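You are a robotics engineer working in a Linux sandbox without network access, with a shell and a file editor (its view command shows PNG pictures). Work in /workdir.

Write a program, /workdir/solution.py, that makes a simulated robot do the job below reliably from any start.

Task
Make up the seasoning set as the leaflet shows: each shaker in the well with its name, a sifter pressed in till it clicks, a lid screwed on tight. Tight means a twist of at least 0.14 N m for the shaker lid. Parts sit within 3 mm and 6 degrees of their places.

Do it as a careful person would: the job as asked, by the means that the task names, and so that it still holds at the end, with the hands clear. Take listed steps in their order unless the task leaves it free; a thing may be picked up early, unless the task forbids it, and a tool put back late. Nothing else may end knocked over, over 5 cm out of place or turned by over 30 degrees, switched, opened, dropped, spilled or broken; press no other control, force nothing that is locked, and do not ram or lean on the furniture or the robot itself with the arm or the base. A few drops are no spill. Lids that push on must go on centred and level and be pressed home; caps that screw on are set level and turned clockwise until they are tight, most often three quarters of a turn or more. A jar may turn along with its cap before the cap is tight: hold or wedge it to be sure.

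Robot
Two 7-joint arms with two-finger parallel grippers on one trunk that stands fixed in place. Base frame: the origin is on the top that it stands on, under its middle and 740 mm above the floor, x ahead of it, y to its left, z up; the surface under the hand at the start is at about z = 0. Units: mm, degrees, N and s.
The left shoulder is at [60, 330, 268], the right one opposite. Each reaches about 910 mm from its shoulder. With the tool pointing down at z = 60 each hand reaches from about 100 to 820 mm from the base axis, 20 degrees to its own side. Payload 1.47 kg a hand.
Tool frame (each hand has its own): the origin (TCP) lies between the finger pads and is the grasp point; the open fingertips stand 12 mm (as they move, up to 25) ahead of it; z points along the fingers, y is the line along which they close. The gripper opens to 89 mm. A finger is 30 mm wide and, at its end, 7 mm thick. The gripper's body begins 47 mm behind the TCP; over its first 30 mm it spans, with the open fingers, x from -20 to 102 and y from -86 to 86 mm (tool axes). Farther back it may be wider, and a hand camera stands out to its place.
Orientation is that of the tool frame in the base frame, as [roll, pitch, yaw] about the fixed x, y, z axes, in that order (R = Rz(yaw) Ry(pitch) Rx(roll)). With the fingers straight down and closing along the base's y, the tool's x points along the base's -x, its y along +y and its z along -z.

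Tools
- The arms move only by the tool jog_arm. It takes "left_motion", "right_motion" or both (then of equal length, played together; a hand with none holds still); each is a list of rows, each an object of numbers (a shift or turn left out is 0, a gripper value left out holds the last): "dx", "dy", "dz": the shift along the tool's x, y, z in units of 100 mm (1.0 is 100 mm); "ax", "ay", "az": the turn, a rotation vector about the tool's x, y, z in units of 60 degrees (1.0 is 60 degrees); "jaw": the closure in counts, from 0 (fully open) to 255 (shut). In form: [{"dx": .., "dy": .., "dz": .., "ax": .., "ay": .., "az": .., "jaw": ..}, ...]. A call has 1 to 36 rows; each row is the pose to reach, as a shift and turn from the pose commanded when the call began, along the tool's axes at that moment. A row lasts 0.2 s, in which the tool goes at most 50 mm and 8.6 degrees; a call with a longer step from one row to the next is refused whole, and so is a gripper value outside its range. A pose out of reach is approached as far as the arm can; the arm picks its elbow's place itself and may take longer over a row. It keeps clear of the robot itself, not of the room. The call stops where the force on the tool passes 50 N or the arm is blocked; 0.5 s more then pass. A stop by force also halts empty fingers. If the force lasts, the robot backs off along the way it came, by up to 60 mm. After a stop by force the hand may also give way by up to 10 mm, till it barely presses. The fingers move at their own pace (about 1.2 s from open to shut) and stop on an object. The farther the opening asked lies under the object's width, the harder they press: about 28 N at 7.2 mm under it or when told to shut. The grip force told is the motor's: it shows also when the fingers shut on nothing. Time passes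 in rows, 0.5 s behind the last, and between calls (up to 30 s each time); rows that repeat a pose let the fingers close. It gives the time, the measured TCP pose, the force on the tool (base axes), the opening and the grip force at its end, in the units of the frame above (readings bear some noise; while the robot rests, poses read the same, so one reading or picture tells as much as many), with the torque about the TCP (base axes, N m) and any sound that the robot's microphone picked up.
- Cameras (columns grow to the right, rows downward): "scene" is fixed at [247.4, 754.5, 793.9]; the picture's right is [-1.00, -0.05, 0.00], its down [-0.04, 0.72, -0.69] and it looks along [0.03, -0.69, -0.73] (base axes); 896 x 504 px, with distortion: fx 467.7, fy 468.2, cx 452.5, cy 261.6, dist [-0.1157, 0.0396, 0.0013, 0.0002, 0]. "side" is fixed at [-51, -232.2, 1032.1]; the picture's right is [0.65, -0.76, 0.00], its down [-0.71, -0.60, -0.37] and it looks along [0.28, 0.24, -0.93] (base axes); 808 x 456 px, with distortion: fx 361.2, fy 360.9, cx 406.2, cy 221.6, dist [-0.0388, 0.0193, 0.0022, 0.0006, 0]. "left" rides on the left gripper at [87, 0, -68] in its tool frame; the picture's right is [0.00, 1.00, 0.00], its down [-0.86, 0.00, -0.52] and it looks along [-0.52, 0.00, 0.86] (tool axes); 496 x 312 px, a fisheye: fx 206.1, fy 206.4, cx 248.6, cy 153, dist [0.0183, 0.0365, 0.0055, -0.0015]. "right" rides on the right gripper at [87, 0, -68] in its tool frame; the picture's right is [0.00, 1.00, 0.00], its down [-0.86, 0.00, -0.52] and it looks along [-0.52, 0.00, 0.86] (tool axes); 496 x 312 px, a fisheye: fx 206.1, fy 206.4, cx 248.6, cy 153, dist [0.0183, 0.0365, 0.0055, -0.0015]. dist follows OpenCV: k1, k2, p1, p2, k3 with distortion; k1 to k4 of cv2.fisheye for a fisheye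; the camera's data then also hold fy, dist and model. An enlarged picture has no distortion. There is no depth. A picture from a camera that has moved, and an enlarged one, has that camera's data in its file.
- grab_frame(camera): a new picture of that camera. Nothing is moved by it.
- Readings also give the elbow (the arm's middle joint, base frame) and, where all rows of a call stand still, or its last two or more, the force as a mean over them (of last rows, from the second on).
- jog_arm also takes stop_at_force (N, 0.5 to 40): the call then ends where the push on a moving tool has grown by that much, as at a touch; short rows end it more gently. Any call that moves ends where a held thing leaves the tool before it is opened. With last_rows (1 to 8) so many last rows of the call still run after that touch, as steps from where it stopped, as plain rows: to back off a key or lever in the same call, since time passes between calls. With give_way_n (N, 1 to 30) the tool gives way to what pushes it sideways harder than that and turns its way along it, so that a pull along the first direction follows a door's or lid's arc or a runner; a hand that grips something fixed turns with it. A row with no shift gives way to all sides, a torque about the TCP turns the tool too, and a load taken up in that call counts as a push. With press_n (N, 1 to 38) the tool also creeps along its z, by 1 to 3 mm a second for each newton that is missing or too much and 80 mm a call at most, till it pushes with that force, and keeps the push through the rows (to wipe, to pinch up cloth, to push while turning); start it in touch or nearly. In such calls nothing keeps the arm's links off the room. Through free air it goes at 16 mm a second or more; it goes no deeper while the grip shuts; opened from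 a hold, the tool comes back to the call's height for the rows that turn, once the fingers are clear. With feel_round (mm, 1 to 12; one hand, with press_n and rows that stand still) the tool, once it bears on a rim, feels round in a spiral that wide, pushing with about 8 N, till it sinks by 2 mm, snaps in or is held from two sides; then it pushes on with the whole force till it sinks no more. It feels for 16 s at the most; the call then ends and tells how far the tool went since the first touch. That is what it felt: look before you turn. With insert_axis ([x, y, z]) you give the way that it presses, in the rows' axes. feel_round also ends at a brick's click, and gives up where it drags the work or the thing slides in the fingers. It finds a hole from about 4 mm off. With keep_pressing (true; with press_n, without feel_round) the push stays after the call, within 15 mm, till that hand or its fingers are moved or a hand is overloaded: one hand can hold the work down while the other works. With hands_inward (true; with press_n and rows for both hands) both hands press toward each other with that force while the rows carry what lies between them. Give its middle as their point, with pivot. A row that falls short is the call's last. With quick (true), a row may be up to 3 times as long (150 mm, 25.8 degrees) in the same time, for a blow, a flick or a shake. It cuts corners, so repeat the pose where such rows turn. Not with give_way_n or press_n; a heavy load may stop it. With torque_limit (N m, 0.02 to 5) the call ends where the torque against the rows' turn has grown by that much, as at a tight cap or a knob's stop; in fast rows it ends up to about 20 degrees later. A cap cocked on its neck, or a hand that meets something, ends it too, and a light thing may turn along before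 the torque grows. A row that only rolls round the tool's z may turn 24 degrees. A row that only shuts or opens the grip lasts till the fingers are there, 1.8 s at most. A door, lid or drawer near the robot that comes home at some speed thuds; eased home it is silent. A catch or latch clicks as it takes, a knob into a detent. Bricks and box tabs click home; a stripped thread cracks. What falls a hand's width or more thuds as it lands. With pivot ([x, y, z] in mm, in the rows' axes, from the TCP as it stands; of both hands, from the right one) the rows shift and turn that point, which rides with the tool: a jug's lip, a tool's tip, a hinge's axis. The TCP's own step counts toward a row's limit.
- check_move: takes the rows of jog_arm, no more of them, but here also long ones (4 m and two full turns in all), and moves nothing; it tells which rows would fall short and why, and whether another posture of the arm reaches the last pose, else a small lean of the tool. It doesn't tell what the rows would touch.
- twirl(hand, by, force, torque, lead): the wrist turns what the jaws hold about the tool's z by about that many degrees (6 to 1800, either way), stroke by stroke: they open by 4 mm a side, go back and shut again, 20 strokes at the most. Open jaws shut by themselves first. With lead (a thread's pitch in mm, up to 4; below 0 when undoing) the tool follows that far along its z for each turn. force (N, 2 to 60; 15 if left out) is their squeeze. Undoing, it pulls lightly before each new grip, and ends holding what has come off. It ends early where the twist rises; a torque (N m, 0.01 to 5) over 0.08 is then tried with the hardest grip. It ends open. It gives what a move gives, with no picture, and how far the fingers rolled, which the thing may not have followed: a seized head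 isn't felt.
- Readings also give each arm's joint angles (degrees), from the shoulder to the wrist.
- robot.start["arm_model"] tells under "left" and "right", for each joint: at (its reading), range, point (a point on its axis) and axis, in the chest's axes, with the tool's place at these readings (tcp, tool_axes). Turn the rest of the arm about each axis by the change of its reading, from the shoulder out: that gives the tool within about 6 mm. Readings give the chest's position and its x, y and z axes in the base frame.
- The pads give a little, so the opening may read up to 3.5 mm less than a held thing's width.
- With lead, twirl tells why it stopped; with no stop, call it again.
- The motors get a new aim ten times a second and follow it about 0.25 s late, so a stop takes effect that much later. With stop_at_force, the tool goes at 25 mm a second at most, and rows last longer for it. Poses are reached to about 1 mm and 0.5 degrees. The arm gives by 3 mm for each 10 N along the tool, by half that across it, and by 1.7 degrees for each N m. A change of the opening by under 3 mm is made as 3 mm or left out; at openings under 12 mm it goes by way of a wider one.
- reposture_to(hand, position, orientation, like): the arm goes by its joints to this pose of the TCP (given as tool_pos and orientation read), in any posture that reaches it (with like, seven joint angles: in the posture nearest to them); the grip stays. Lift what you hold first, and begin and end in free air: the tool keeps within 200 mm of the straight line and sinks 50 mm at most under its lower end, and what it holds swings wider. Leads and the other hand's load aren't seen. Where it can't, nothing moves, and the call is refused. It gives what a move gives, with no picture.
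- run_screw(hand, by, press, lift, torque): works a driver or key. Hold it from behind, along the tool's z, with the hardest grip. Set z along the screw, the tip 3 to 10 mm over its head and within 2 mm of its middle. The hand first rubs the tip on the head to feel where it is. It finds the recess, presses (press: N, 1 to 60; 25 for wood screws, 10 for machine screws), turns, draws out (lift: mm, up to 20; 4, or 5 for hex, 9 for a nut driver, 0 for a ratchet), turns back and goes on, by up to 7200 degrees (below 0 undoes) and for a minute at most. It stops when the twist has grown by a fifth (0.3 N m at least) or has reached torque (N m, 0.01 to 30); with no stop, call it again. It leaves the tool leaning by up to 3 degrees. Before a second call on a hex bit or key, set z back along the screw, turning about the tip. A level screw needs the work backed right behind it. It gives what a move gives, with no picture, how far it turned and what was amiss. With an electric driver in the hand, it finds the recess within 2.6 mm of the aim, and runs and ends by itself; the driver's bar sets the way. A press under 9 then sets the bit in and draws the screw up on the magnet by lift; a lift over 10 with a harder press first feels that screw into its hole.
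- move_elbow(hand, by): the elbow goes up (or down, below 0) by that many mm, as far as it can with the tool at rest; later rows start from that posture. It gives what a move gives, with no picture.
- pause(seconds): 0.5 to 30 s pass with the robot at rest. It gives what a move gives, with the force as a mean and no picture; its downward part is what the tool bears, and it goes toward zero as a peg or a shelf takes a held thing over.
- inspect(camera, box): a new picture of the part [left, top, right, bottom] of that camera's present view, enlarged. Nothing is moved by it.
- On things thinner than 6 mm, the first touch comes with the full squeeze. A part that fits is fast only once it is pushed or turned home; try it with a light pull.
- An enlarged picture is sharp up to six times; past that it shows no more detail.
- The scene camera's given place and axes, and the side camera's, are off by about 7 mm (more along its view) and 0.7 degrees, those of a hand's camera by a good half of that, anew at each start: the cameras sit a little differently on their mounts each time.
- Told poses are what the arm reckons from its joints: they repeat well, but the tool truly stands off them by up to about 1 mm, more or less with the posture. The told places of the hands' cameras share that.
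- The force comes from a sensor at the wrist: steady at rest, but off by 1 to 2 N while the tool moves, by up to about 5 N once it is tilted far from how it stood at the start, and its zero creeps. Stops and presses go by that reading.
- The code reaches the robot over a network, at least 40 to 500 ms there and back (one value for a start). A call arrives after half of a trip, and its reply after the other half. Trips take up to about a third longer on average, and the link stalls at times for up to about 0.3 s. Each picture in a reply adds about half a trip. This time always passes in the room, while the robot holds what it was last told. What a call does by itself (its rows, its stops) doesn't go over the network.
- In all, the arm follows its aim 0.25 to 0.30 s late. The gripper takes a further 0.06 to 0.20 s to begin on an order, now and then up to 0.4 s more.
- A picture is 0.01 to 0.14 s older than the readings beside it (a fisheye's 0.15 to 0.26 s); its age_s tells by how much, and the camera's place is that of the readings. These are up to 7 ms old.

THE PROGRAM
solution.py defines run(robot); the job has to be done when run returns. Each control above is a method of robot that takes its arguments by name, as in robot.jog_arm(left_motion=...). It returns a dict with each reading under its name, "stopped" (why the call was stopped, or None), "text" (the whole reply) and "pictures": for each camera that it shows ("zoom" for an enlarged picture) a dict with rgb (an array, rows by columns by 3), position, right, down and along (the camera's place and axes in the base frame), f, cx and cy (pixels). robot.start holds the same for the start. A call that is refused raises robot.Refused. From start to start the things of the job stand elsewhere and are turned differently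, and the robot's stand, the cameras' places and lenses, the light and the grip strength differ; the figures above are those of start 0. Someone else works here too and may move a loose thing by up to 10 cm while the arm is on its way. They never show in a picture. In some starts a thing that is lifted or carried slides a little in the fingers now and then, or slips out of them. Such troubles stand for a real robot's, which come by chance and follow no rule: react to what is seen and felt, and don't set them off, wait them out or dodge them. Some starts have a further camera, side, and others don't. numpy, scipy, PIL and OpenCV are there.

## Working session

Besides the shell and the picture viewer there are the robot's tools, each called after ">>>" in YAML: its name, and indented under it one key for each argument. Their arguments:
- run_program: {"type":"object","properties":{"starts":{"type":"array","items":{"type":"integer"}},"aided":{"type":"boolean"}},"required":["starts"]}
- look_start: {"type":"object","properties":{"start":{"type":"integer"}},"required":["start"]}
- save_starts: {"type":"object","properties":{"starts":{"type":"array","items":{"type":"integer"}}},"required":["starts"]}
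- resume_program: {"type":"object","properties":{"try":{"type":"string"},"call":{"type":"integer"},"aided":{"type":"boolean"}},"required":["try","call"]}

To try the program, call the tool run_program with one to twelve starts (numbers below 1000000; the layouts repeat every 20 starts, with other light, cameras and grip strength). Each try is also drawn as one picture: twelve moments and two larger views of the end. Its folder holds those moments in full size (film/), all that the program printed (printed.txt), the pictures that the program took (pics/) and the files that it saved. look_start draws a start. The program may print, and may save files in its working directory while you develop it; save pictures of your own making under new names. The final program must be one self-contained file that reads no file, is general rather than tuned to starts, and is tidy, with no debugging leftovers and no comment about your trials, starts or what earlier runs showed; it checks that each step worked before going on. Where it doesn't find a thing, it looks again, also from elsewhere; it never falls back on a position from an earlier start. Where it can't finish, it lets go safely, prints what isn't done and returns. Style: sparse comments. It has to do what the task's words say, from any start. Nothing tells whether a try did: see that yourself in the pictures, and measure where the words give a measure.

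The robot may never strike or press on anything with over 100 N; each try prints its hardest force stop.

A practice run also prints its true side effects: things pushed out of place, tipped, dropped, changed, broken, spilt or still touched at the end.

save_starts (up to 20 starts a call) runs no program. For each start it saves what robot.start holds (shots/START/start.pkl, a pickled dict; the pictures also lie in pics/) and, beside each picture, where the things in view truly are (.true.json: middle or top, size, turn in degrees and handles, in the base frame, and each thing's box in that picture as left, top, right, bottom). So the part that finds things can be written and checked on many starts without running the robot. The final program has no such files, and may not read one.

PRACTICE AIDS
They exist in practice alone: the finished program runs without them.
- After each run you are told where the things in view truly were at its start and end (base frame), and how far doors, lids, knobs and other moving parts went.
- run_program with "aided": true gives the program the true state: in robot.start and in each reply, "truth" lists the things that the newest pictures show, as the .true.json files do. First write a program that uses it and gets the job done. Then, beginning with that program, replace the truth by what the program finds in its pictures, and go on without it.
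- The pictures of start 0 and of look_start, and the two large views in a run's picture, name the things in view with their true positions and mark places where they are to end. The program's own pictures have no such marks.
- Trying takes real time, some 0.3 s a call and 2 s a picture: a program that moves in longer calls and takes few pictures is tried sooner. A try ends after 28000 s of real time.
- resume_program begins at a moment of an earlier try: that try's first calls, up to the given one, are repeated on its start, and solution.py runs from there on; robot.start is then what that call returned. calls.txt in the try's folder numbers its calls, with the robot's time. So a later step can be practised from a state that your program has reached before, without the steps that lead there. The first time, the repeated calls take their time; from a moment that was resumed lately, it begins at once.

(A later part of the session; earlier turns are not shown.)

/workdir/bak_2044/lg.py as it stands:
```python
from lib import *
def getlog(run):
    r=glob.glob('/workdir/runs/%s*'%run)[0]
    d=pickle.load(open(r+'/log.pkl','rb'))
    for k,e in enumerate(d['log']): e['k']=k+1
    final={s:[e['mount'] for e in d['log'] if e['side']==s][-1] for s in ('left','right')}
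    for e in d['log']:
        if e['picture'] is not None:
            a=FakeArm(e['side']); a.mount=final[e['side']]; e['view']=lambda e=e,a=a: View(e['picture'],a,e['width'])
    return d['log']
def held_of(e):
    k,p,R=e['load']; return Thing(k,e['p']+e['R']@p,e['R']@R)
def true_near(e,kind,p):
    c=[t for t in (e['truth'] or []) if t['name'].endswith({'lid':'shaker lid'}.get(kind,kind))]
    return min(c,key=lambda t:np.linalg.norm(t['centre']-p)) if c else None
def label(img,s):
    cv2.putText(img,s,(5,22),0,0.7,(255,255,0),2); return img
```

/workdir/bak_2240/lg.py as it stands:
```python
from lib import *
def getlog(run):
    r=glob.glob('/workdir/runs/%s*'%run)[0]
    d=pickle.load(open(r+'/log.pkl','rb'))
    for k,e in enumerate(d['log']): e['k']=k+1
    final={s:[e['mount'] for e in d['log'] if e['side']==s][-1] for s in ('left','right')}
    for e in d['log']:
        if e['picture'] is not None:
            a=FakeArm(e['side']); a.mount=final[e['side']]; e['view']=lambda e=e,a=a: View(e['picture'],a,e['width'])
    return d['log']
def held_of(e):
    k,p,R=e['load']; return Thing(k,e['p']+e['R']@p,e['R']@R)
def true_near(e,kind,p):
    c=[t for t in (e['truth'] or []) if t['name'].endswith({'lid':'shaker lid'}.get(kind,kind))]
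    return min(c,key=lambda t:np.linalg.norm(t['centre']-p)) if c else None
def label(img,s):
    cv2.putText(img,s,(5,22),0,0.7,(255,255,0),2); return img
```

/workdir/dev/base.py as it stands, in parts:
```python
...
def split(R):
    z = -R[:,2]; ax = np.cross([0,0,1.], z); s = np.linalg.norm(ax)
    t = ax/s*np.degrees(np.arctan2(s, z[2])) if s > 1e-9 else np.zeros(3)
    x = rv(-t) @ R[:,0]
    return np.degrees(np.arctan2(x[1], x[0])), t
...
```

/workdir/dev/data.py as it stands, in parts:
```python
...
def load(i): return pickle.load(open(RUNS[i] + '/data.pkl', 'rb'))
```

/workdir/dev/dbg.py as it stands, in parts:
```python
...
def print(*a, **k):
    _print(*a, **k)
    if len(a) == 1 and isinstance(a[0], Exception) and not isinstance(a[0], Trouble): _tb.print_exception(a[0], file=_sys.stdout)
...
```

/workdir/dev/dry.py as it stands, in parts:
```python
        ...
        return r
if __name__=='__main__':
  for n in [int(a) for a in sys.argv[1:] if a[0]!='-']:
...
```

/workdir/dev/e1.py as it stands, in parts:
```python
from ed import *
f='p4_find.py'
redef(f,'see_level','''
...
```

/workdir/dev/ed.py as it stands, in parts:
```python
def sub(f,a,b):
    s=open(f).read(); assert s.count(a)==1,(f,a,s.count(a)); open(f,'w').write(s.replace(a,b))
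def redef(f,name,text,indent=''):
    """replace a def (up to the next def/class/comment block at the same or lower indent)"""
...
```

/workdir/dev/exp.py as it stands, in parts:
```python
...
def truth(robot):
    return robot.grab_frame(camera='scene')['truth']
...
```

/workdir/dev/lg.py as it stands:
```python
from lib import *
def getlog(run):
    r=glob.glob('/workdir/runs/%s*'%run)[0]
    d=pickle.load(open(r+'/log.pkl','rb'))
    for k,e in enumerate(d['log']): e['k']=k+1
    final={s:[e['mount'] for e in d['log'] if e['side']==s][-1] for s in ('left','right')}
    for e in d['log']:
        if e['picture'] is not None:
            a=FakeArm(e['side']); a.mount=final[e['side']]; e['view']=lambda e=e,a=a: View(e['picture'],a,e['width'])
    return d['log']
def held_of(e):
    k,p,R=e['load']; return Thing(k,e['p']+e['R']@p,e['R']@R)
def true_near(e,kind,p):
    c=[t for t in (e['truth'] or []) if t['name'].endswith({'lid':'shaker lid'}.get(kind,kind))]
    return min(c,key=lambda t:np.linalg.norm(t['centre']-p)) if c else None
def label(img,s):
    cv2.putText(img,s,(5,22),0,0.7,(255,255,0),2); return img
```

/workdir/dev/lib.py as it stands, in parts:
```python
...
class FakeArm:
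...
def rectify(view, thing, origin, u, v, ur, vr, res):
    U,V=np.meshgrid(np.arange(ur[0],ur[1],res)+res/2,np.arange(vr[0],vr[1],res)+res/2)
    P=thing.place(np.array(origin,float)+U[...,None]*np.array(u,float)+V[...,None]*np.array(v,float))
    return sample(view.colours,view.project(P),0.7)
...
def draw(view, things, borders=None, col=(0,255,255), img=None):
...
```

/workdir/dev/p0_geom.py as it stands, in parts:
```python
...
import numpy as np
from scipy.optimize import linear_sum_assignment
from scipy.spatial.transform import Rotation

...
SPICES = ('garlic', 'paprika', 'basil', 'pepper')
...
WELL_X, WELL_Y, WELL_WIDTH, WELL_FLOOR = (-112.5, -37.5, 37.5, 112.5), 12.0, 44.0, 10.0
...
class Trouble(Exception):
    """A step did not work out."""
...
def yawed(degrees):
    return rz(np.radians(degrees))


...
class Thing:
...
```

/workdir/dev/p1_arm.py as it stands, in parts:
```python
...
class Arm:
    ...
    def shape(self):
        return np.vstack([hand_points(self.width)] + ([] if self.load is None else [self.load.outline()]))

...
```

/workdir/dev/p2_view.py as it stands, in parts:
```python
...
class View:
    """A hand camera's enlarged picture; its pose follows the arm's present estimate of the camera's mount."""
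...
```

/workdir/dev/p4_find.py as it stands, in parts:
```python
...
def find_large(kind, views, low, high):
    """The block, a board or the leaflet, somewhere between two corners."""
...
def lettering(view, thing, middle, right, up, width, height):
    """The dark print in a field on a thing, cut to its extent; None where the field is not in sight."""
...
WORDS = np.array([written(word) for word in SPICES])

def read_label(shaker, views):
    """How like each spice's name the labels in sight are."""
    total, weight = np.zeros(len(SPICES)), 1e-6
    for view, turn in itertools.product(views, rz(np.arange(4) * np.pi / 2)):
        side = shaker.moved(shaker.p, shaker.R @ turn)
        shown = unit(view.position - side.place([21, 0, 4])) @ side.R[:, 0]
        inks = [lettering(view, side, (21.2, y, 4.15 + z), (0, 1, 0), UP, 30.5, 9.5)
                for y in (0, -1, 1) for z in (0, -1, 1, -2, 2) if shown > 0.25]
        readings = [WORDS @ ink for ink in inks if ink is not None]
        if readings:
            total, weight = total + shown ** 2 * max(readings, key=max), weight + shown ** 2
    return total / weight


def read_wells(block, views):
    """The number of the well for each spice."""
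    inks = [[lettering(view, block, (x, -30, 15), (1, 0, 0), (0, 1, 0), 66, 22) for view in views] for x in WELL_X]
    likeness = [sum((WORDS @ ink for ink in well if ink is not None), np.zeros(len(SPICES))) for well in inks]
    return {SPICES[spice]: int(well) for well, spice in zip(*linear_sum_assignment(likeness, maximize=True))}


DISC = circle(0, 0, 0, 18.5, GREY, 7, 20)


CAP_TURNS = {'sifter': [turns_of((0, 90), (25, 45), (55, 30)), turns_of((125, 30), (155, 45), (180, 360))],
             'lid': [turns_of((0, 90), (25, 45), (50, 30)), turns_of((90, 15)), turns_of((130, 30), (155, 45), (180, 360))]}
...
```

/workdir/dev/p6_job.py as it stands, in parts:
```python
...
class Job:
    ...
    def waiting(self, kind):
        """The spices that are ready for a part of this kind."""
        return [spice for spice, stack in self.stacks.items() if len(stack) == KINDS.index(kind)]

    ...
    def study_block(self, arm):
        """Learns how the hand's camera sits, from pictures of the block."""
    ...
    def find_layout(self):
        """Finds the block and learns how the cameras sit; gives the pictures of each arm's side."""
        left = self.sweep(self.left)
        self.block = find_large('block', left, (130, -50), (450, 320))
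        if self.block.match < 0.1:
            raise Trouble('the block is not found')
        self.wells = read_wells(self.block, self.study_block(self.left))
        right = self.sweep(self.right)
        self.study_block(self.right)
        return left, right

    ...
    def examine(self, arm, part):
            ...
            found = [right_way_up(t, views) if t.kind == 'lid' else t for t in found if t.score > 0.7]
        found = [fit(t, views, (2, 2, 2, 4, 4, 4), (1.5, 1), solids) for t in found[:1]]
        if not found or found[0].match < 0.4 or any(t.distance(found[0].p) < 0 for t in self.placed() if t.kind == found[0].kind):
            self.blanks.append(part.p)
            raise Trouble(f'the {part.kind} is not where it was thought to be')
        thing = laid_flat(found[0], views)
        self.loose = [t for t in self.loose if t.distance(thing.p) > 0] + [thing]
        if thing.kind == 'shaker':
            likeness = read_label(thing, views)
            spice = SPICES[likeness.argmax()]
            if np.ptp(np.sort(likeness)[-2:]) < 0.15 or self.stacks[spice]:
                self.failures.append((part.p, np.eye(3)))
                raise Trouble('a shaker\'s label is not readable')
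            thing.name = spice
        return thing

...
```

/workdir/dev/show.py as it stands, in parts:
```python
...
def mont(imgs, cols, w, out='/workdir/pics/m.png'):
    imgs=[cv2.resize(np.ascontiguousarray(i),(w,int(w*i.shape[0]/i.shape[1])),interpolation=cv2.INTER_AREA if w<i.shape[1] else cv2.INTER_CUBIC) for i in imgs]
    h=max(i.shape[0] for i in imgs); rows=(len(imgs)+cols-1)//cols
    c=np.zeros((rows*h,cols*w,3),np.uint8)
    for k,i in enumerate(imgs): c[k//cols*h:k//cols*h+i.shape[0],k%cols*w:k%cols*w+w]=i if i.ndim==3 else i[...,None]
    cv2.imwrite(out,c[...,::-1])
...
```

```bash
cd /workdir/dev; python3 - <<'E'
from lg import *
ims=[]
for run in ('025_start249','025_start254'):
    L=getlog(run); P=[e for e in L if e['picture'] is not None]
    print([(e['k'],e['where'][:30]) for e in P[:36]])
    for e in (P[12:18] if '249' in run else P[4:10]): ims.append(label(draw(e['view'](),[]),'%s %d'%(run[-3:],e['k'])))
mont(ims,4,400)
E
```

```text
[(8, 'survey/find_layout/sweep/zoom'), (9, 'survey/find_layout/sweep/zoom'), (14, 'survey/find_layout/sweep/zoom'), (15, 'survey/find_layout/sweep/zoom'), (20, 'survey/find_layout/sweep/zoom'), (21, 'survey/find_layout/sweep/zoom'), (25, 'survey/find_layout/sweep/zoom'), (26, 'survey/find_layout/sweep/zoom'), (32, 'survey/find_layout/sweep/zoom'), (33, 'survey/find_layout/sweep/zoom'), (38, 'survey/find_layout/sweep/zoom'), (39, 'survey/find_layout/sweep/zoom'), (44, 'survey/find_layout/study_block'), (47, 'survey/find_layout/study_block'), (50, 'survey/find_layout/study_block'), (54, 'survey/find_layout/study_block'), (58, 'survey/find_layout/study_block'), (71, 'survey/find_layout/sweep/zoom'), (72, 'survey/find_layout/sweep/zoom'), (78, 'survey/find_layout/sweep/zoom'), (79, 'survey/find_layout/sweep/zoom'),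 (85, 'survey/find_layout/sweep/zoom'), (86, 'survey/find_layout/sweep/zoom'), (89, 'survey/find_layout/sweep/zoom'), (90, 'survey/find_layout/sweep/zoom'), (94, 'survey/find_layout/study_block'), (98, 'survey/find_layout/study_block'), (101, 'survey/find_layout/study_block'), (105, 'survey/find_layout/study_block'), (109, 'survey/find_layout/study_block'), (118, 'fetch/examine/look_round/look/'), (121, 'fetch/examine/look_round/look/'), (125, 'fetch/picture/zoom'), (138, 'insert/gauge_load/picture/zoom'), (139, 'insert/gauge_seat/picture/zoom'), (152, 'fetch/examine/look_round/look/')]
[(8, 'survey/find_layout/sweep/zoom'), (9, 'survey/find_layout/sweep/zoom'), (14, 'survey/find_layout/sweep/zoom'), (15, 'survey/find_layout/sweep/zoom'), (21, 'survey/find_layout/sweep/zoom'), (22, 'survey/find_layout/sweep/zoom'), (26, 'survey/find_layout/sweep/zoom'), (27, 'survey/find_layout/sweep/zoom'), (33, 'survey/find_layout/sweep/zoom'), (34, 'survey/find_layout/sweep/zoom'), (39, 'survey/find_layout/sweep/zoom'), (40, 'survey/find_layout/sweep/zoom'), (46, 'seek/sweep/zoom'), (47, 'seek/sweep/zoom'), (51, 'seek/sweep/zoom'), (52, 'seek/sweep/zoom'), (55, 'seek/sweep/zoom'), (56, 'seek/sweep/zoom'), (61, 'seek/sweep/zoom'), (62, 'seek/sweep/zoom'), (66, 'seek/sweep/zoom'), (67, 'seek/sweep/zoom'), (71, 'seek/sweep/zoom'), (72, 'seek/sweep/zoom'), (80, 'seek/sweep/zoom'), (81, 'seek/sweep/zoom'), (87, 'seek/sweep/zoom'), (88, 'seek/sweep/zoom'), (94, 'seek/sweep/zoom'), (95, 'seek/sweep/zoom'), (98, 'seek/sweep/zoom'), (99, 'seek/sweep/zoom'), (112, 'seek/sweep/zoom'), (113, 'seek/sweep/zoom'), (118, 'seek/sweep/zoom'), (119, 'seek/sweep/zoom')]
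```

View /workdir/pics/m.png

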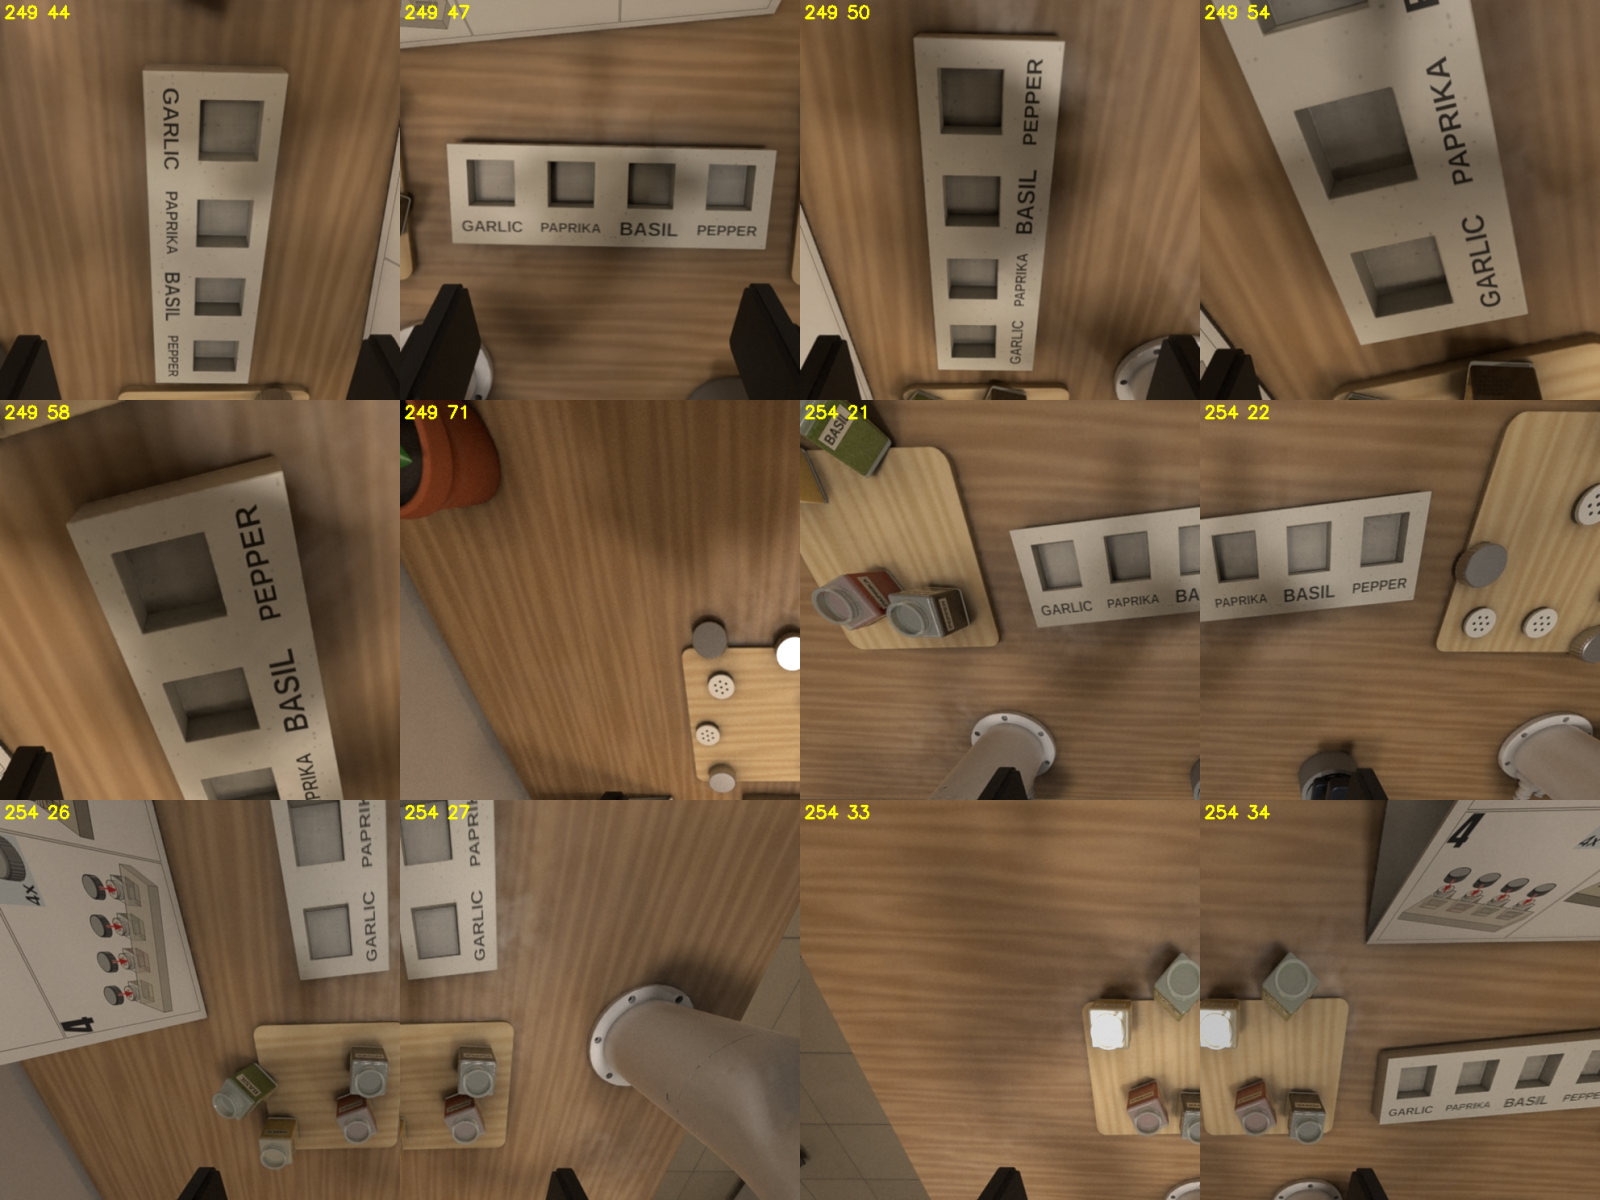

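```bash
cd /workdir/dev; grep -H "survey:" ../runs/0[12]*/printed.txt | sed 's/.*runs.//; s/.printed.*survey://; s/.garlic.: 0, .paprika.: 1, .basil.: 2, .pepper.: 3/ok/' | cut -c1-170; cat offjob.py | head -40
```

```text
012_start3 {'garlic': np.int64(0), 'paprika': np.int64(1), 'basil': np.int64(2), 'pepper': np.int64(3)} [-3.7 -2.1  1.9  0.2  0.1  0.2] [ 1.4 -1.2  0.9  0.2  0.1 -0.3]
013_start0 {ok} [-4.7 -0.4 -0.   0.5 -0.3  1.3] [-2.9 -1.   3.9 -0.1  0.1 -0.4]
013_start13 {ok} [-0.1  0.3 -5.5 -0.1  0.3 -0. ] [-4.4  0.9  3.4 -0.1 -0.   0.3]
013_start3 {ok} [-3.1 -2.   1.9  0.2  0.2 -0.1] [ 0.2 -0.9  0.9  0.1 -0.1  0.2]
017_start0 {ok} [-2.6  1.5 -0.3  0.2  0.1  0.2] [-3.7 -0.9  3.9 -0.1 -0.1 -0.2]
017_start13 {ok} [-0.2  1.1 -5.6 -0.2  0.3 -0.3] [-3.9  1.8  3.2 -0.3  0.   0.1]
017_start14 {ok} [-1.1 -0.7 -2.3  0.3 -0.2  0.1] [-3.8  1.1  6.6 -0.2 -0.1 -0. ]
017_start3 {ok} [-3.  -1.5  1.9  0.1  0.2 -0.1] [ 0.5 -0.3  0.9  0.  -0.1  0.2]
018_start16 {ok} [ 2.1 -1.7 -1.5 -0.  -0.1  0.2] [ 2.9  4.4 -2.6 -0.3  0.2  0.1]
018_start2 {ok} [-0.3 -0.3  4.1 -0.   0.1 -0.3] [-1.8  1.7 -0.1  0.2  0.  -0.5]
018_start8 {ok} [-1.4  0.3  2.6 -0.5 -0.2 -0.1] [-0.1 -4.   5.   0.   0.   0.3]
018_start9 {ok} [-0.3  0.6 -0.6  0.1  0.3  0.1] [-5.2  1.8 -0.8  0.2 -0.1  0.2]
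019_start1 {ok} [-2.7 -0.4 -4.2  0.  -0.2  0.2] [-1.5  4.1  5.8 -0.4 -0.2 -0.3]
019_start5 {ok} [-1.8  3.9 -7.8 -0.  -0.3  0.3] [ 1.3  4.2 -2.1  0.1 -0.2 -0. ]
020_start201 {ok} [-2.6 -1.5  1.2 -0.2  0.1 -0.1] [-2.1  3.  -0.1 -0.2  0.1  0.4]
020_start205 {'pepper': 0, 'paprika': 1, 'basil': 2, 'garlic': 3} [-5.2 -2.4  0.9  0.1  0.2  0.1] [ 0.4  1.2 -0.6  0.4 -0.3  0.1]
020_start212 {ok} [-3.2  1.8  3.8 -0.1  0.2  0.2] [ 0.8 -1.5  4.4  0.1 -0.2 -0.1]
020_start213 {ok} [-2.5  0.7  0.8 -0.2  0.3 -0.4] [ 2.2 -3.3  0.  -0.  -0.2 -0. ]
021_start200 {ok} [-0.3 -0.4 -6.8 -0.1 -0.1  0.1] [ 0.5 -2.4  1.4  0.1 -0.3  0.1]
021_start202 {ok} [ 0.1  7.  -1.2 -0.2  0.5 -0. ] [-4.3 -1.  -0.6 -0.2  0.3  0.3]
021_start203 {ok} [ 0.6 -0.2 -1.3  0.2  0.  -0.3] [ 1.   2.2  6.1 -0.7 -0.2  0.1]
021_start204 {ok} [ 2.4 -2.9 -3.9  0.3  0.1 -0.1] [ 4.5 -1.   2.6 -0.1  0.1 -0.3]
021_start206 {ok} [ 1.3  1.7 -1.9  0.1  0.3 -0.1] [ 2.7  1.6  2.6  0.  -0.   0.1]
021_start207 {ok} [-0.1 -0.8  0.2  0.1 -0.2 -0.1] [ 2.2 -1.1 -7.2 -0.4 -0.4  0.1]
021_start208 {ok} [ 1.3 -5.7  1.  -0.  -0.2  0.2] [ 1.2 -4.8  3.2 -0.  -0.1 -0. ]
021_start209 {ok} [-2.2  1.1 -8.3 -0.3 -0.1  0.1] [ 1.1  4.  12.2 -0.3  0.3 -0.2]
022_start217 {ok} [ 1.2 -2.1  4.4 -0.2  0.1 -0. ] [ 0.9  3.2 -3.7  0.4 -0.   0.2]
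022_start219 {ok} [-0.5 -1.4  2.2 -0.3  0.1 -0.1] [-1.4 -0.1 -2.9 -0.1 -0.3  0.3]
022_start223 {ok} [ 0.2  1.7 -3.7  0.1 -0.2 -0. ] [ 1.7 -4.1 -1.2 -0.2  0.1  0.5]
022_start228 {ok} [ 2.3  4.2  0.3 -0.4  0.1  0.2] [-1.9  1.2 -3.8 -0.1 -0.2  0.2]
023_start210 {ok} [ 0.7 -0.  -5.2  0.1 -0.1 -0.2] [-1.2  1.1 -5.5 -0.4  0.4 -0.3]
023_start211 {ok} [-3.2 -1.5 -3.2 -0.3 -0.2 -0.2] [-0.1  1.5  5.7  0.4  0.4  0. ]
023_start214 {ok} [ 0.6  4.3  1.6 -0.2  0.2 -0.3] [ 1.  -0.1 -0.1  0.1  0.1 -0. ]
023_start215 {ok} [ 2.9  0.5 -4.4 -0.  -0.5  0.5] [ 0.4 -0.7  3.6 -0.   0.   0.2]
023_start216 {ok} [-1.2  1.9 -6.   0.2  0.   0.4] [-0.8  3.1  4.1  0.1  0.1  0.3]
023_start218 {ok} [-1.5  0.1  4.3  0.1  0.1  0.1] [-6.7  0.  -8.4  0.1  0.2 -0.1]
024_start220 {ok} [ 2.2  5.   1.8  0.3 -0.   0.2] [1.9 0.3 1.1 0.2 0.3 0.2]
024_start224 {ok} [ 0.9 -0.6 -7.1 -0.1  0.2  0.2] [-2.2  2.5 -2.8  0.4 -0.   0.1]
024_start226 {ok} [ 0.  -2.4  2.1 -0.   0.   0.2] [ 4.4  3.3  1.6 -0.3 -0.2  0.1]
024_start231 {ok} [-1.5 -2.5 -1.3  0.1  0.5 -0.1] [-0.5 -6.5 12.4 -0.2 -0.1 -0.1]
025_start240 {ok} [ 0.4 -1.6 -4.7 -0.2  0.1 -0.4] [ 0.4  0.8  2.2 -0.1 -0.  -0.2]
025_start242 {ok} [-1.1  2.5  6.4 -0.1  0.3  0. ] [-3.   0.5  7.4 -0.1 -0.1 -0.4]
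025_start245 {ok} [ 0.4 -0.8  7.9  0.2 -0.1 -0.4] [-2.2 -1.3  4.1  0.   0.1 -0.1]
025_start247 {ok} [ 3.8  0.3 -1.3 -0.3 -0.2 -0.2] [ 3.  -2.3 -4.6 -0.3 -0.1  0.3]
025_start249 {'garlic': 0, 'pepper': 1, 'paprika': 2, 'basil': 3} [ -3.   -5.2 -11.2  -0.2  -0.3   0. ] [-0.4 -4.3  0.8 -0.3  0.4 -0.1]
025_start253 {ok} [ 0.9  2.1  4.2 -0.   0.  -0.4] [4.1 0.7 6.4 0.2 0.  0. ]
025_start257 {ok} [-0.2  0.6  3.2 -0.  -0.3  0.3] [ 2.1  3.3 -6.6 -0.3 -0.2 -0.1]
from lg import *
exec(compile(open('/workdir/dev/p6_job.py').read(),'p6_job.py','exec'))
class FakeRobot:
    class Refused(Exception): pass
    def __init__(s,run): s.start=pickle.load(open(glob.glob('/workdir/runs/%s*'%run)[0]+'/log.pkl','rb'))['start']
def job_of(run,block,leaflet,boards=(),shakers=4):
    j=Job(FakeRobot(run)); j.block=Thing('block',(*block[:2],15),yawed(block[2])); j.wells={s:k for k,s in enumerate(SPICES)}
    l=Thing('leaflet',(*leaflet[:2],132.3),yawed(leaflet[2])@rv([-27,0,0])); b=yawed(l.yaw)
    j.unseen=[l,Thing('wall', l.p + b @ (0, 200, 0), b, (2000, 200, 2000))]
    j.boards=[Thing(k,(x,y,5),yawed(a)) for k,x,y,a in boards]
    for s in SPICES[:shakers]: j.stacks[s]=['shaker']
    return j
```

```bash
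cd /workdir/dev; ls ../runs/025_start249 ../runs/025_start249/film | head -40; cat > t_wells.py <<'E'
from offjob import *
import os
def blockviews(run):
    D=pickle.load(open(glob.glob('/workdir/runs/%s*'%run)[0]+'/log.pkl','rb')); L=getlog(run)
    V=[e['view']() for e in L if e['picture'] is not None and 'study_block' in e['where'] and e['side']=='left'][:5]
    b=D['states'][0]['block']; return Thing('block',b[1],b[2]),V
if __name__=='__main__':
  ims=[]
  for run in ('020_start205','025_start249','025_start240'):
    block,V=blockviews(run)
    V[0].arm.mount[:]=V[0].arm.mount
    print(run)
    for x in WELL_X:
        row=[]
        for v in V:
            ink=lettering(v,block,(x,-30,15),(1,0,0),(0,1,0),66,22); row.append('   -   ' if ink is None else str((WORDS@ink).round(1)))
            im=rectify(v,block,(x,-30,15),(1,0,0),(0,-1,0),(-33,33),(-11,11),0.4); im=np.nan_to_num(im*160/np.nanpercentile(im,90)).clip(0,255).astype(np.uint8) if np.isfinite(im).any() else np.zeros(im.shape,np.uint8)
            k=np.zeros((30,im.shape[1],3),np.uint8) if ink is None else cv2.resize(np.repeat((128+1500*ink.reshape(12,64,1)).clip(0,255).astype(np.uint8),3,2),(im.shape[1],30))
            ims.append(np.vstack([im,k]))
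        print('  ',*row)
  cv2.imwrite('/workdir/pics/m.png',np.vstack([np.hstack(ims[k:k+5]) for k in range(0,len(ims),5)])[...,::-1])
E
python3 t_wells.py
```

```text
../runs/025_start249:
calls.txt
dropped.pkl
film
film.png
log.pkl
pics
printed.txt
solution.py

../runs/025_start249/film:
00_0s.png
01_38s.png
02_71s.png
03_105s.png
04_176s.png
05_248s.png
06_308s.png
07_424s.png
08_584s.png
09_722s.png
10_844s.png
11_958s.png
020_start205
   [ 0.9 -0.2  0.2 -0.1] [ 0.8 -0.3  0.2 -0.2] [ 0.8 -0.3  0.2 -0.3] [ 0.9 -0.2  0.2 -0.1]    -   
   [-0.2  0.7 -0.   0.3] [-0.2  0.7 -0.1  0.3] [-0.2  0.7 -0.   0.2] [-0.2  0.7 -0.1  0.3]    -   
   [ 0.2 -0.1  0.9 -0.1] [ 0.1 -0.1  0.9 -0.1] [ 0.1 -0.1  1.  -0.1]    -    [ 0.1 -0.1  0.9 -0. ]
   [-0.2  0.4 -0.1  0.9] [-0.1  0.3 -0.1  0.7] [-0.1  0.3 -0.1  0.9]    -    [-0.1  0.4 -0.1  1. ]
025_start249
   [ 0.9 -0.2  0.2 -0.1] [ 0.9 -0.2  0.2 -0.2] [ 0.9 -0.3  0.2 -0.2] [ 0.9 -0.2  0.2 -0.1]    -   
   [-0.2  0.7 -0.   0.2] [-0.2  0.8 -0.1  0.2] [-0.2  0.8 -0.1  0.2] [-0.2  0.7 -0.1  0.3]    -   
   [ 0.1 -0.   0.9 -0.1] [ 0.1 -0.   0.9 -0.1] [ 0.1 -0.1  1.  -0.1]    -    [ 0.1 -0.1  0.9 -0.1]
   [-0.2  0.4 -0.1  0.9] [-0.1  0.4 -0.1  0.9] [-0.1  0.4 -0.1  0.9]    -    [-0.1  0.3 -0.1  0.9]
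025_start240
   [ 0.9 -0.2  0.2 -0.1] [ 0.9 -0.2  0.2 -0.2] [ 0.9 -0.3  0.2 -0.2] [ 0.9 -0.2  0.2 -0.1]    -   
   [-0.2  0.8 -0.   0.3] [-0.2  0.8 -0.1  0.3] [-0.2  0.7 -0.1  0.3] [-0.2  0.7 -0.   0.3]    -   
   [ 0.1 -0.1  1.  -0.1] [ 0.1 -0.1  0.9 -0.1] [ 0.1 -0.1  1.  -0.1]    -    [ 0.2 -0.1  1.  -0.1]
   [-0.2  0.4 -0.1  0.9] [-0.2  0.4 -0.1  0.9] [-0.1  0.4 -0.   0.9]    -    [-0.1  0.3 -0.1  0.9]
```

View /workdir/pics/m.png

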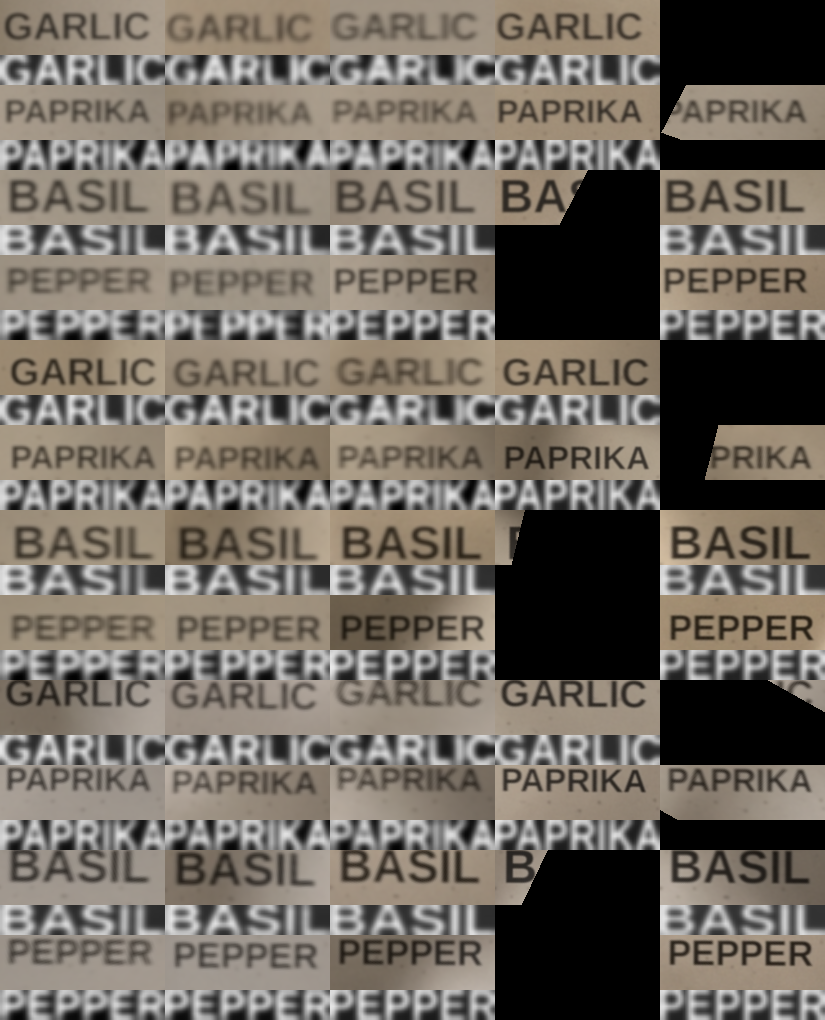

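```bash
cd /workdir/dev; cat > t_fb.py <<'E'
from offjob import *
import os,sys
for r in sorted(glob.glob('/workdir/runs/02*')):
    run=os.path.basename(r)
    if len(sys.argv)>1 and not any(a in run for a in sys.argv[1:]): continue
    L=getlog(run); a=FakeArm('left')
    V=[View(e['picture'],a,e['width']) for e in L[:60] if e['picture'] is not None and 'survey' in e['where'] and 'sweep' in e['where'] and e['side']=='left'][:12]
    b=find_large('block', V, (130, -50), (450, 320)); t=[t for e in L[:60] for t in e['truth'] or [] if 'block' in t['name']][0]
    print(run,(b.p-t['centre'])[:2],'%.1f'%(b.yaw-t['yaw']),'s%.2f m%.2f'%(b.score,b.match),[e['mount'] for e in L if e['side']=='left'][-1][:3],flush=True)
E
python3 t_fb.py
```

```text
020_start201 [-2.11 -2.05] 0.3 s2.99 m0.29 [-2.57 -1.46  1.22]
020_start205 [-3.08 -6.7 ] 1.4 s2.02 m0.17 [-5.23 -2.41  0.93]
020_start212 [ 1.67 -3.83] 0.3 s1.78 m0.22 [-3.24  1.84  3.8 ]
020_start213 [-1.11 -3.14] 0.4 s2.96 m0.21 [-2.54  0.69  0.76]
021_start200 [-0.99  3.2 ] -0.1 s2.74 m0.17 [-0.33 -0.43 -6.82]
021_start202 [ 6.92 -1.18] -0.1 s1.59 m0.23 [ 0.13  7.03 -1.2 ]
021_start203 [-0.02 -0.65] -0.1 s3.23 m0.42 [ 0.59 -0.25 -1.32]
021_start204 [-1.91  3.45] 0.3 s2.99 m0.28 [ 2.4  -2.94 -3.85]
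021_start206 [ 2.93 -0.96] 0.7 s3.27 m0.21 [ 1.34  1.71 -1.94]
021_start207 [ 1.84 -1.02] 0.1 s3.39 m0.46 [-0.13 -0.79  0.2 ]
021_start208 [-6.33  4.95] -0.6 s2.09 m0.17 [ 1.32 -5.65  0.97]
021_start209 [-1.54  0.9 ] -0.3 s3.01 m0.31 [-2.21  1.07 -8.33]
022_start217 [-0.25  1.85] -0.0 s3.11 m0.22 [ 1.19 -2.08  4.35]
022_start219 [-3.28 -1.44] -0.1 s3.03 m0.34 [-0.47 -1.39  2.2 ]
022_start223 [ 1.75 -0.95] -0.4 s3.01 m0.30 [ 0.19  1.75 -3.73]
022_start228 [0.83 2.07] -0.1 s3.32 m0.54 [2.35 4.15 0.33]
023_start210 [0.53 1.29] 0.7 s3.58 m0.27 [ 0.66 -0.02 -5.19]
023_start211 [-2.85  3.71] -0.1 s2.81 m0.18 [-3.24 -1.45 -3.15]
023_start214 [ 3.83 -0.7 ] 0.4 s2.79 m0.33 [0.65 4.29 1.63]
023_start215 [0.08 2.37] -1.2 s1.96 m0.19 [ 2.89  0.51 -4.38]
023_start216 [-1.5  -1.64] -0.2 s2.94 m0.20 [-1.16  1.87 -5.96]
023_start218 [ 0.84 -1.91] 0.1 s2.86 m0.30 [-1.51  0.08  4.3 ]
024_start220 [7.13 2.66] -0.3 s1.78 m0.31 [2.18 5.   1.84]
024_start224 [-2.17  2.23] 0.0 s2.89 m0.21 [ 0.9  -0.58 -7.06]
024_start226 [-0.69  1.77] -0.2 s3.41 m0.27 [ 0.03 -2.37  2.09]
024_start231 [-1.82 -3.95] -0.1 s2.45 m0.39 [-1.52 -2.48 -1.29]
025_start240 [-0.26  4.92] -0.1 s2.47 m0.21 [ 0.36 -1.65 -4.71]
025_start242 [ 5.31 -5.41] -0.5 s1.72 m0.18 [-1.14  2.48  6.4 ]
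025_start245 [ 1.89 -2.51] -0.2 s3.10 m0.31 [ 0.41 -0.82  7.86]
025_start247 [-1.17  4.36] 0.3 s2.44 m0.38 [ 3.82  0.25 -1.26]
025_start249 [-8.9   9.87] -0.3 s1.31 m0.18 [ -3.03  -5.22 -11.18]
025_start253 [ 1.78 -0.99] -0.0 s3.18 m0.22 [0.91 2.15 4.2 ]
025_start254 [3.45 4.46] -0.9 s1.29 m0.09 [0. 0. 0.]
025_start257 [0.34 0.14] -0.3 s3.34 m0.28 [-0.21  0.6   3.18]
```

```bash
cd /workdir/dev; cat ed.py; ls ../runs/025_start249/pics | tail -4
python3 - <<'E'
from ed import *
sub('p6_job.py',"""        if self.block.match < 0.1:
            raise Trouble('the block is not found')
        self.wells = read_wells(self.block, self.study_block(self.left))
""","""        views = self.study_block(self.left)
        self.wells = read_wells(self.block, views)
""")
redef('p4_find.py','read_wells','''def read_wells(block, views):
    """The number of the well for each spice."""
    wells = {}
    for well, x in enumerate(WELL_X):
        inks = [lettering(view, block, (x, -30, 15), (1, 0, 0), (0, 1, 0), 66, 22) for view in views]
        likeness = np.mean([WORDS @ ink for ink in inks if ink is not None] or np.zeros((1, len(SPICES))), 0)
        wells[spice_read(likeness)] = well
    if set(wells) != set(SPICES):
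        raise Trouble('the names on the block are not readable')
    return wells
''','')
sub('p4_find.py','''def read_label(shaker, views):
    """How like each spice's name the labels in sight are."""
''','''def spice_read(likeness):
    """The name that some print is clearly most like, or None."""
    second, first = np.sort(likeness)[-2:]
    return SPICES[likeness.argmax()] if first > max(second + 0.15, 0.4) else None


def read_label(shaker, views):
    """The name on the labels in sight."""
''')
sub('p4_find.py',"    return total / weight\n","    return spice_read(total / weight)\n")
sub('p6_job.py',"""            likeness = read_label(thing, views)
            spice = SPICES[likeness.argmax()]
            if np.ptp(np.sort(likeness)[-2:]) < 0.15 or self.stacks[spice]:
""","""            spice = read_label(thing, views)
            if spice not in self.waiting('shaker'):
""")
sub('p0_geom.py',"from scipy.optimize import linear_sum_assignment\n","")
E
grep -n linear_sum p*.py; grep -h -E "^  (leaflet|lid board|shaker board|block)" ../runs/02*/printed.txt | awk '{k=($1=="lid"||$1=="shaker")?$1:$1; m=substr($NF,2); s=substr($(NF-1),2); a[k]=a[k]" "m"/"s} END{for(k in a) print k, a[k]}'
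cat > t_lab.py <<'E'
from offjob import *
import os,re
_sr=spice_read; got=[]
def spice_read(l): got.append(l); return _sr(l)
M=[]
for r in sorted(glob.glob('/workdir/runs/02*')):
    run=os.path.basename(r); L=getlog(run)
    for m in re.finditer(r'#(\d+) t\S+ cpu\S+ examine: \w+ (garlic|paprika|basil|pepper) \[([^\]]*)\] tilt (\S+) yaw (\S+) .*truth (\w+)',open(r+'/printed.txt').read()):
        if m[2]!=m[6]: print('WRONG',run,m[0])
        if float(m[4])!=0: continue
        V=[e['view']() for e in L[:int(m[1])] if e['picture'] is not None][-2:]
        read_label(Thing('shaker',[float(x) for x in m[3].split()],yawed(float(m[5]))),V); l=np.sort(got[-1]); M.append((l[-1]-l[-2],l[-1],run,m[2]))
print(len(M)); print([('%.2f %.2f'%m[:2],*m[2:]) for m in sorted(M)[:6]]); print([('%.2f %.2f'%m[:2],*m[2:]) for m in sorted(M,key=lambda m:m[1])[:6]])
E
python3 t_lab.py
```

```text
def sub(f,a,b):
    s=open(f).read(); assert s.count(a)==1,(f,a,s.count(a)); open(f,'w').write(s.replace(a,b))
def redef(f,name,text,indent=''):
    """replace a def (up to the next def/class/comment block at the same or lower indent)"""
    import re
    L=open(f).read().split('\n')
    i=[k for k,l in enumerate(L) if l.startswith(indent+'def '+name+'(')]; assert len(i)==1,(name,i)
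    i=i[0]; j=i+1
    while j<len(L) and (not L[j].strip() or L[j].startswith(indent+' ')): j+=1
    while not L[j-1].strip(): j-=1
    L[i:j]=text.strip('\n').split('\n') if text else []
    open(f,'w').write('\n'.join(L))
726_zoom.json
726_zoom.png
729_zoom.json
729_zoom.png
block  0.93/0.00 0.97/0.00 0.97/0.00 0.93/0.00 0.95/0.00 0.92/0.00 0.94/0.00 0.96/0.00 0.92/0.00 0.94/0.00 0.96/0.00 0.94/0.00 0.91/0.00 0.96/0.00 0.90/0.00 0.92/0.00 0.94/0.00 0.96/0.00 0.96/0.00 0.95/0.00 0.94/0.00 0.94/0.00 0.93/0.00 0.96/0.00 0.93/0.00 0.96/0.00 0.92/0.00 0.96/0.00 0.89/0.00 0.94/0.00 0.92/0.00 0.93/0.00 0.93/0.00
lid  0.63/1.91 0.62/2.14 0.59/1.86 0.41/1.84 0.64/2.00 0.59/1.82 0.73/2.15 0.61/1.90 0.46/1.94 0.50/1.96 0.62/2.08 0.56/1.93 0.62/1.83 0.64/2.01 0.62/2.13 0.61/2.31 0.68/2.04 0.62/2.07 0.52/1.91 0.61/1.84 0.63/2.05 0.59/1.95 0.71/2.10 0.67/1.99 0.63/1.97 0.62/1.97 0.68/1.94 0.56/1.76 0.67/1.85 0.53/1.96 0.66/1.89 0.55/1.84 0.56/1.91
leaflet  0.38/1.03 0.39/1.00 0.42/0.61 0.39/1.05 0.34/0.92 0.37/0.82 0.41/0.78 0.40/0.89 0.44/0.99 0.51/1.10 0.44/1.06 0.38/1.00 0.37/0.92 0.40/0.92 0.40/0.75 0.40/1.06 0.47/1.10 0.40/0.91 0.38/0.84 0.47/0.87 0.42/1.12 0.39/0.82 0.44/0.98 0.50/0.91 0.42/1.06 0.42/0.90 0.26/0.75 0.45/0.87 0.45/1.00 0.42/1.16 0.39/0.92 0.36/1.00 0.36/0.94
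shaker  0.49/1.85 0.61/2.10 0.55/2.61 0.69/2.75 0.57/2.17 0.46/2.36 0.47/2.03 0.59/2.36 0.48/2.20 0.28/1.90 0.44/2.10 0.39/1.68 0.55/2.01 0.54/2.07 0.38/2.06 0.54/2.22 0.51/1.94 0.61/2.40 0.49/2.06 0.41/2.59 0.46/1.92 0.45/1.84 0.56/2.22 0.48/2.44 0.50/2.16 0.37/2.25 0.49/2.23 0.40/1.96 0.51/2.08 0.42/1.53 0.55/2.77 0.46/2.01Traceback (most recent call last):
  File "/workdir/dev/t_lab.py", line 12, in <module>
    read_label(Thing('shaker',[float(x) for x in m[3].split()],yawed(float(m[5]))),V); l=np.sort(got[-1]); M.append((l[-1]-l[-2],l[-1],run,m[2]))
                                                                                                 ~~~^^^^
IndexError: list index out of range
```

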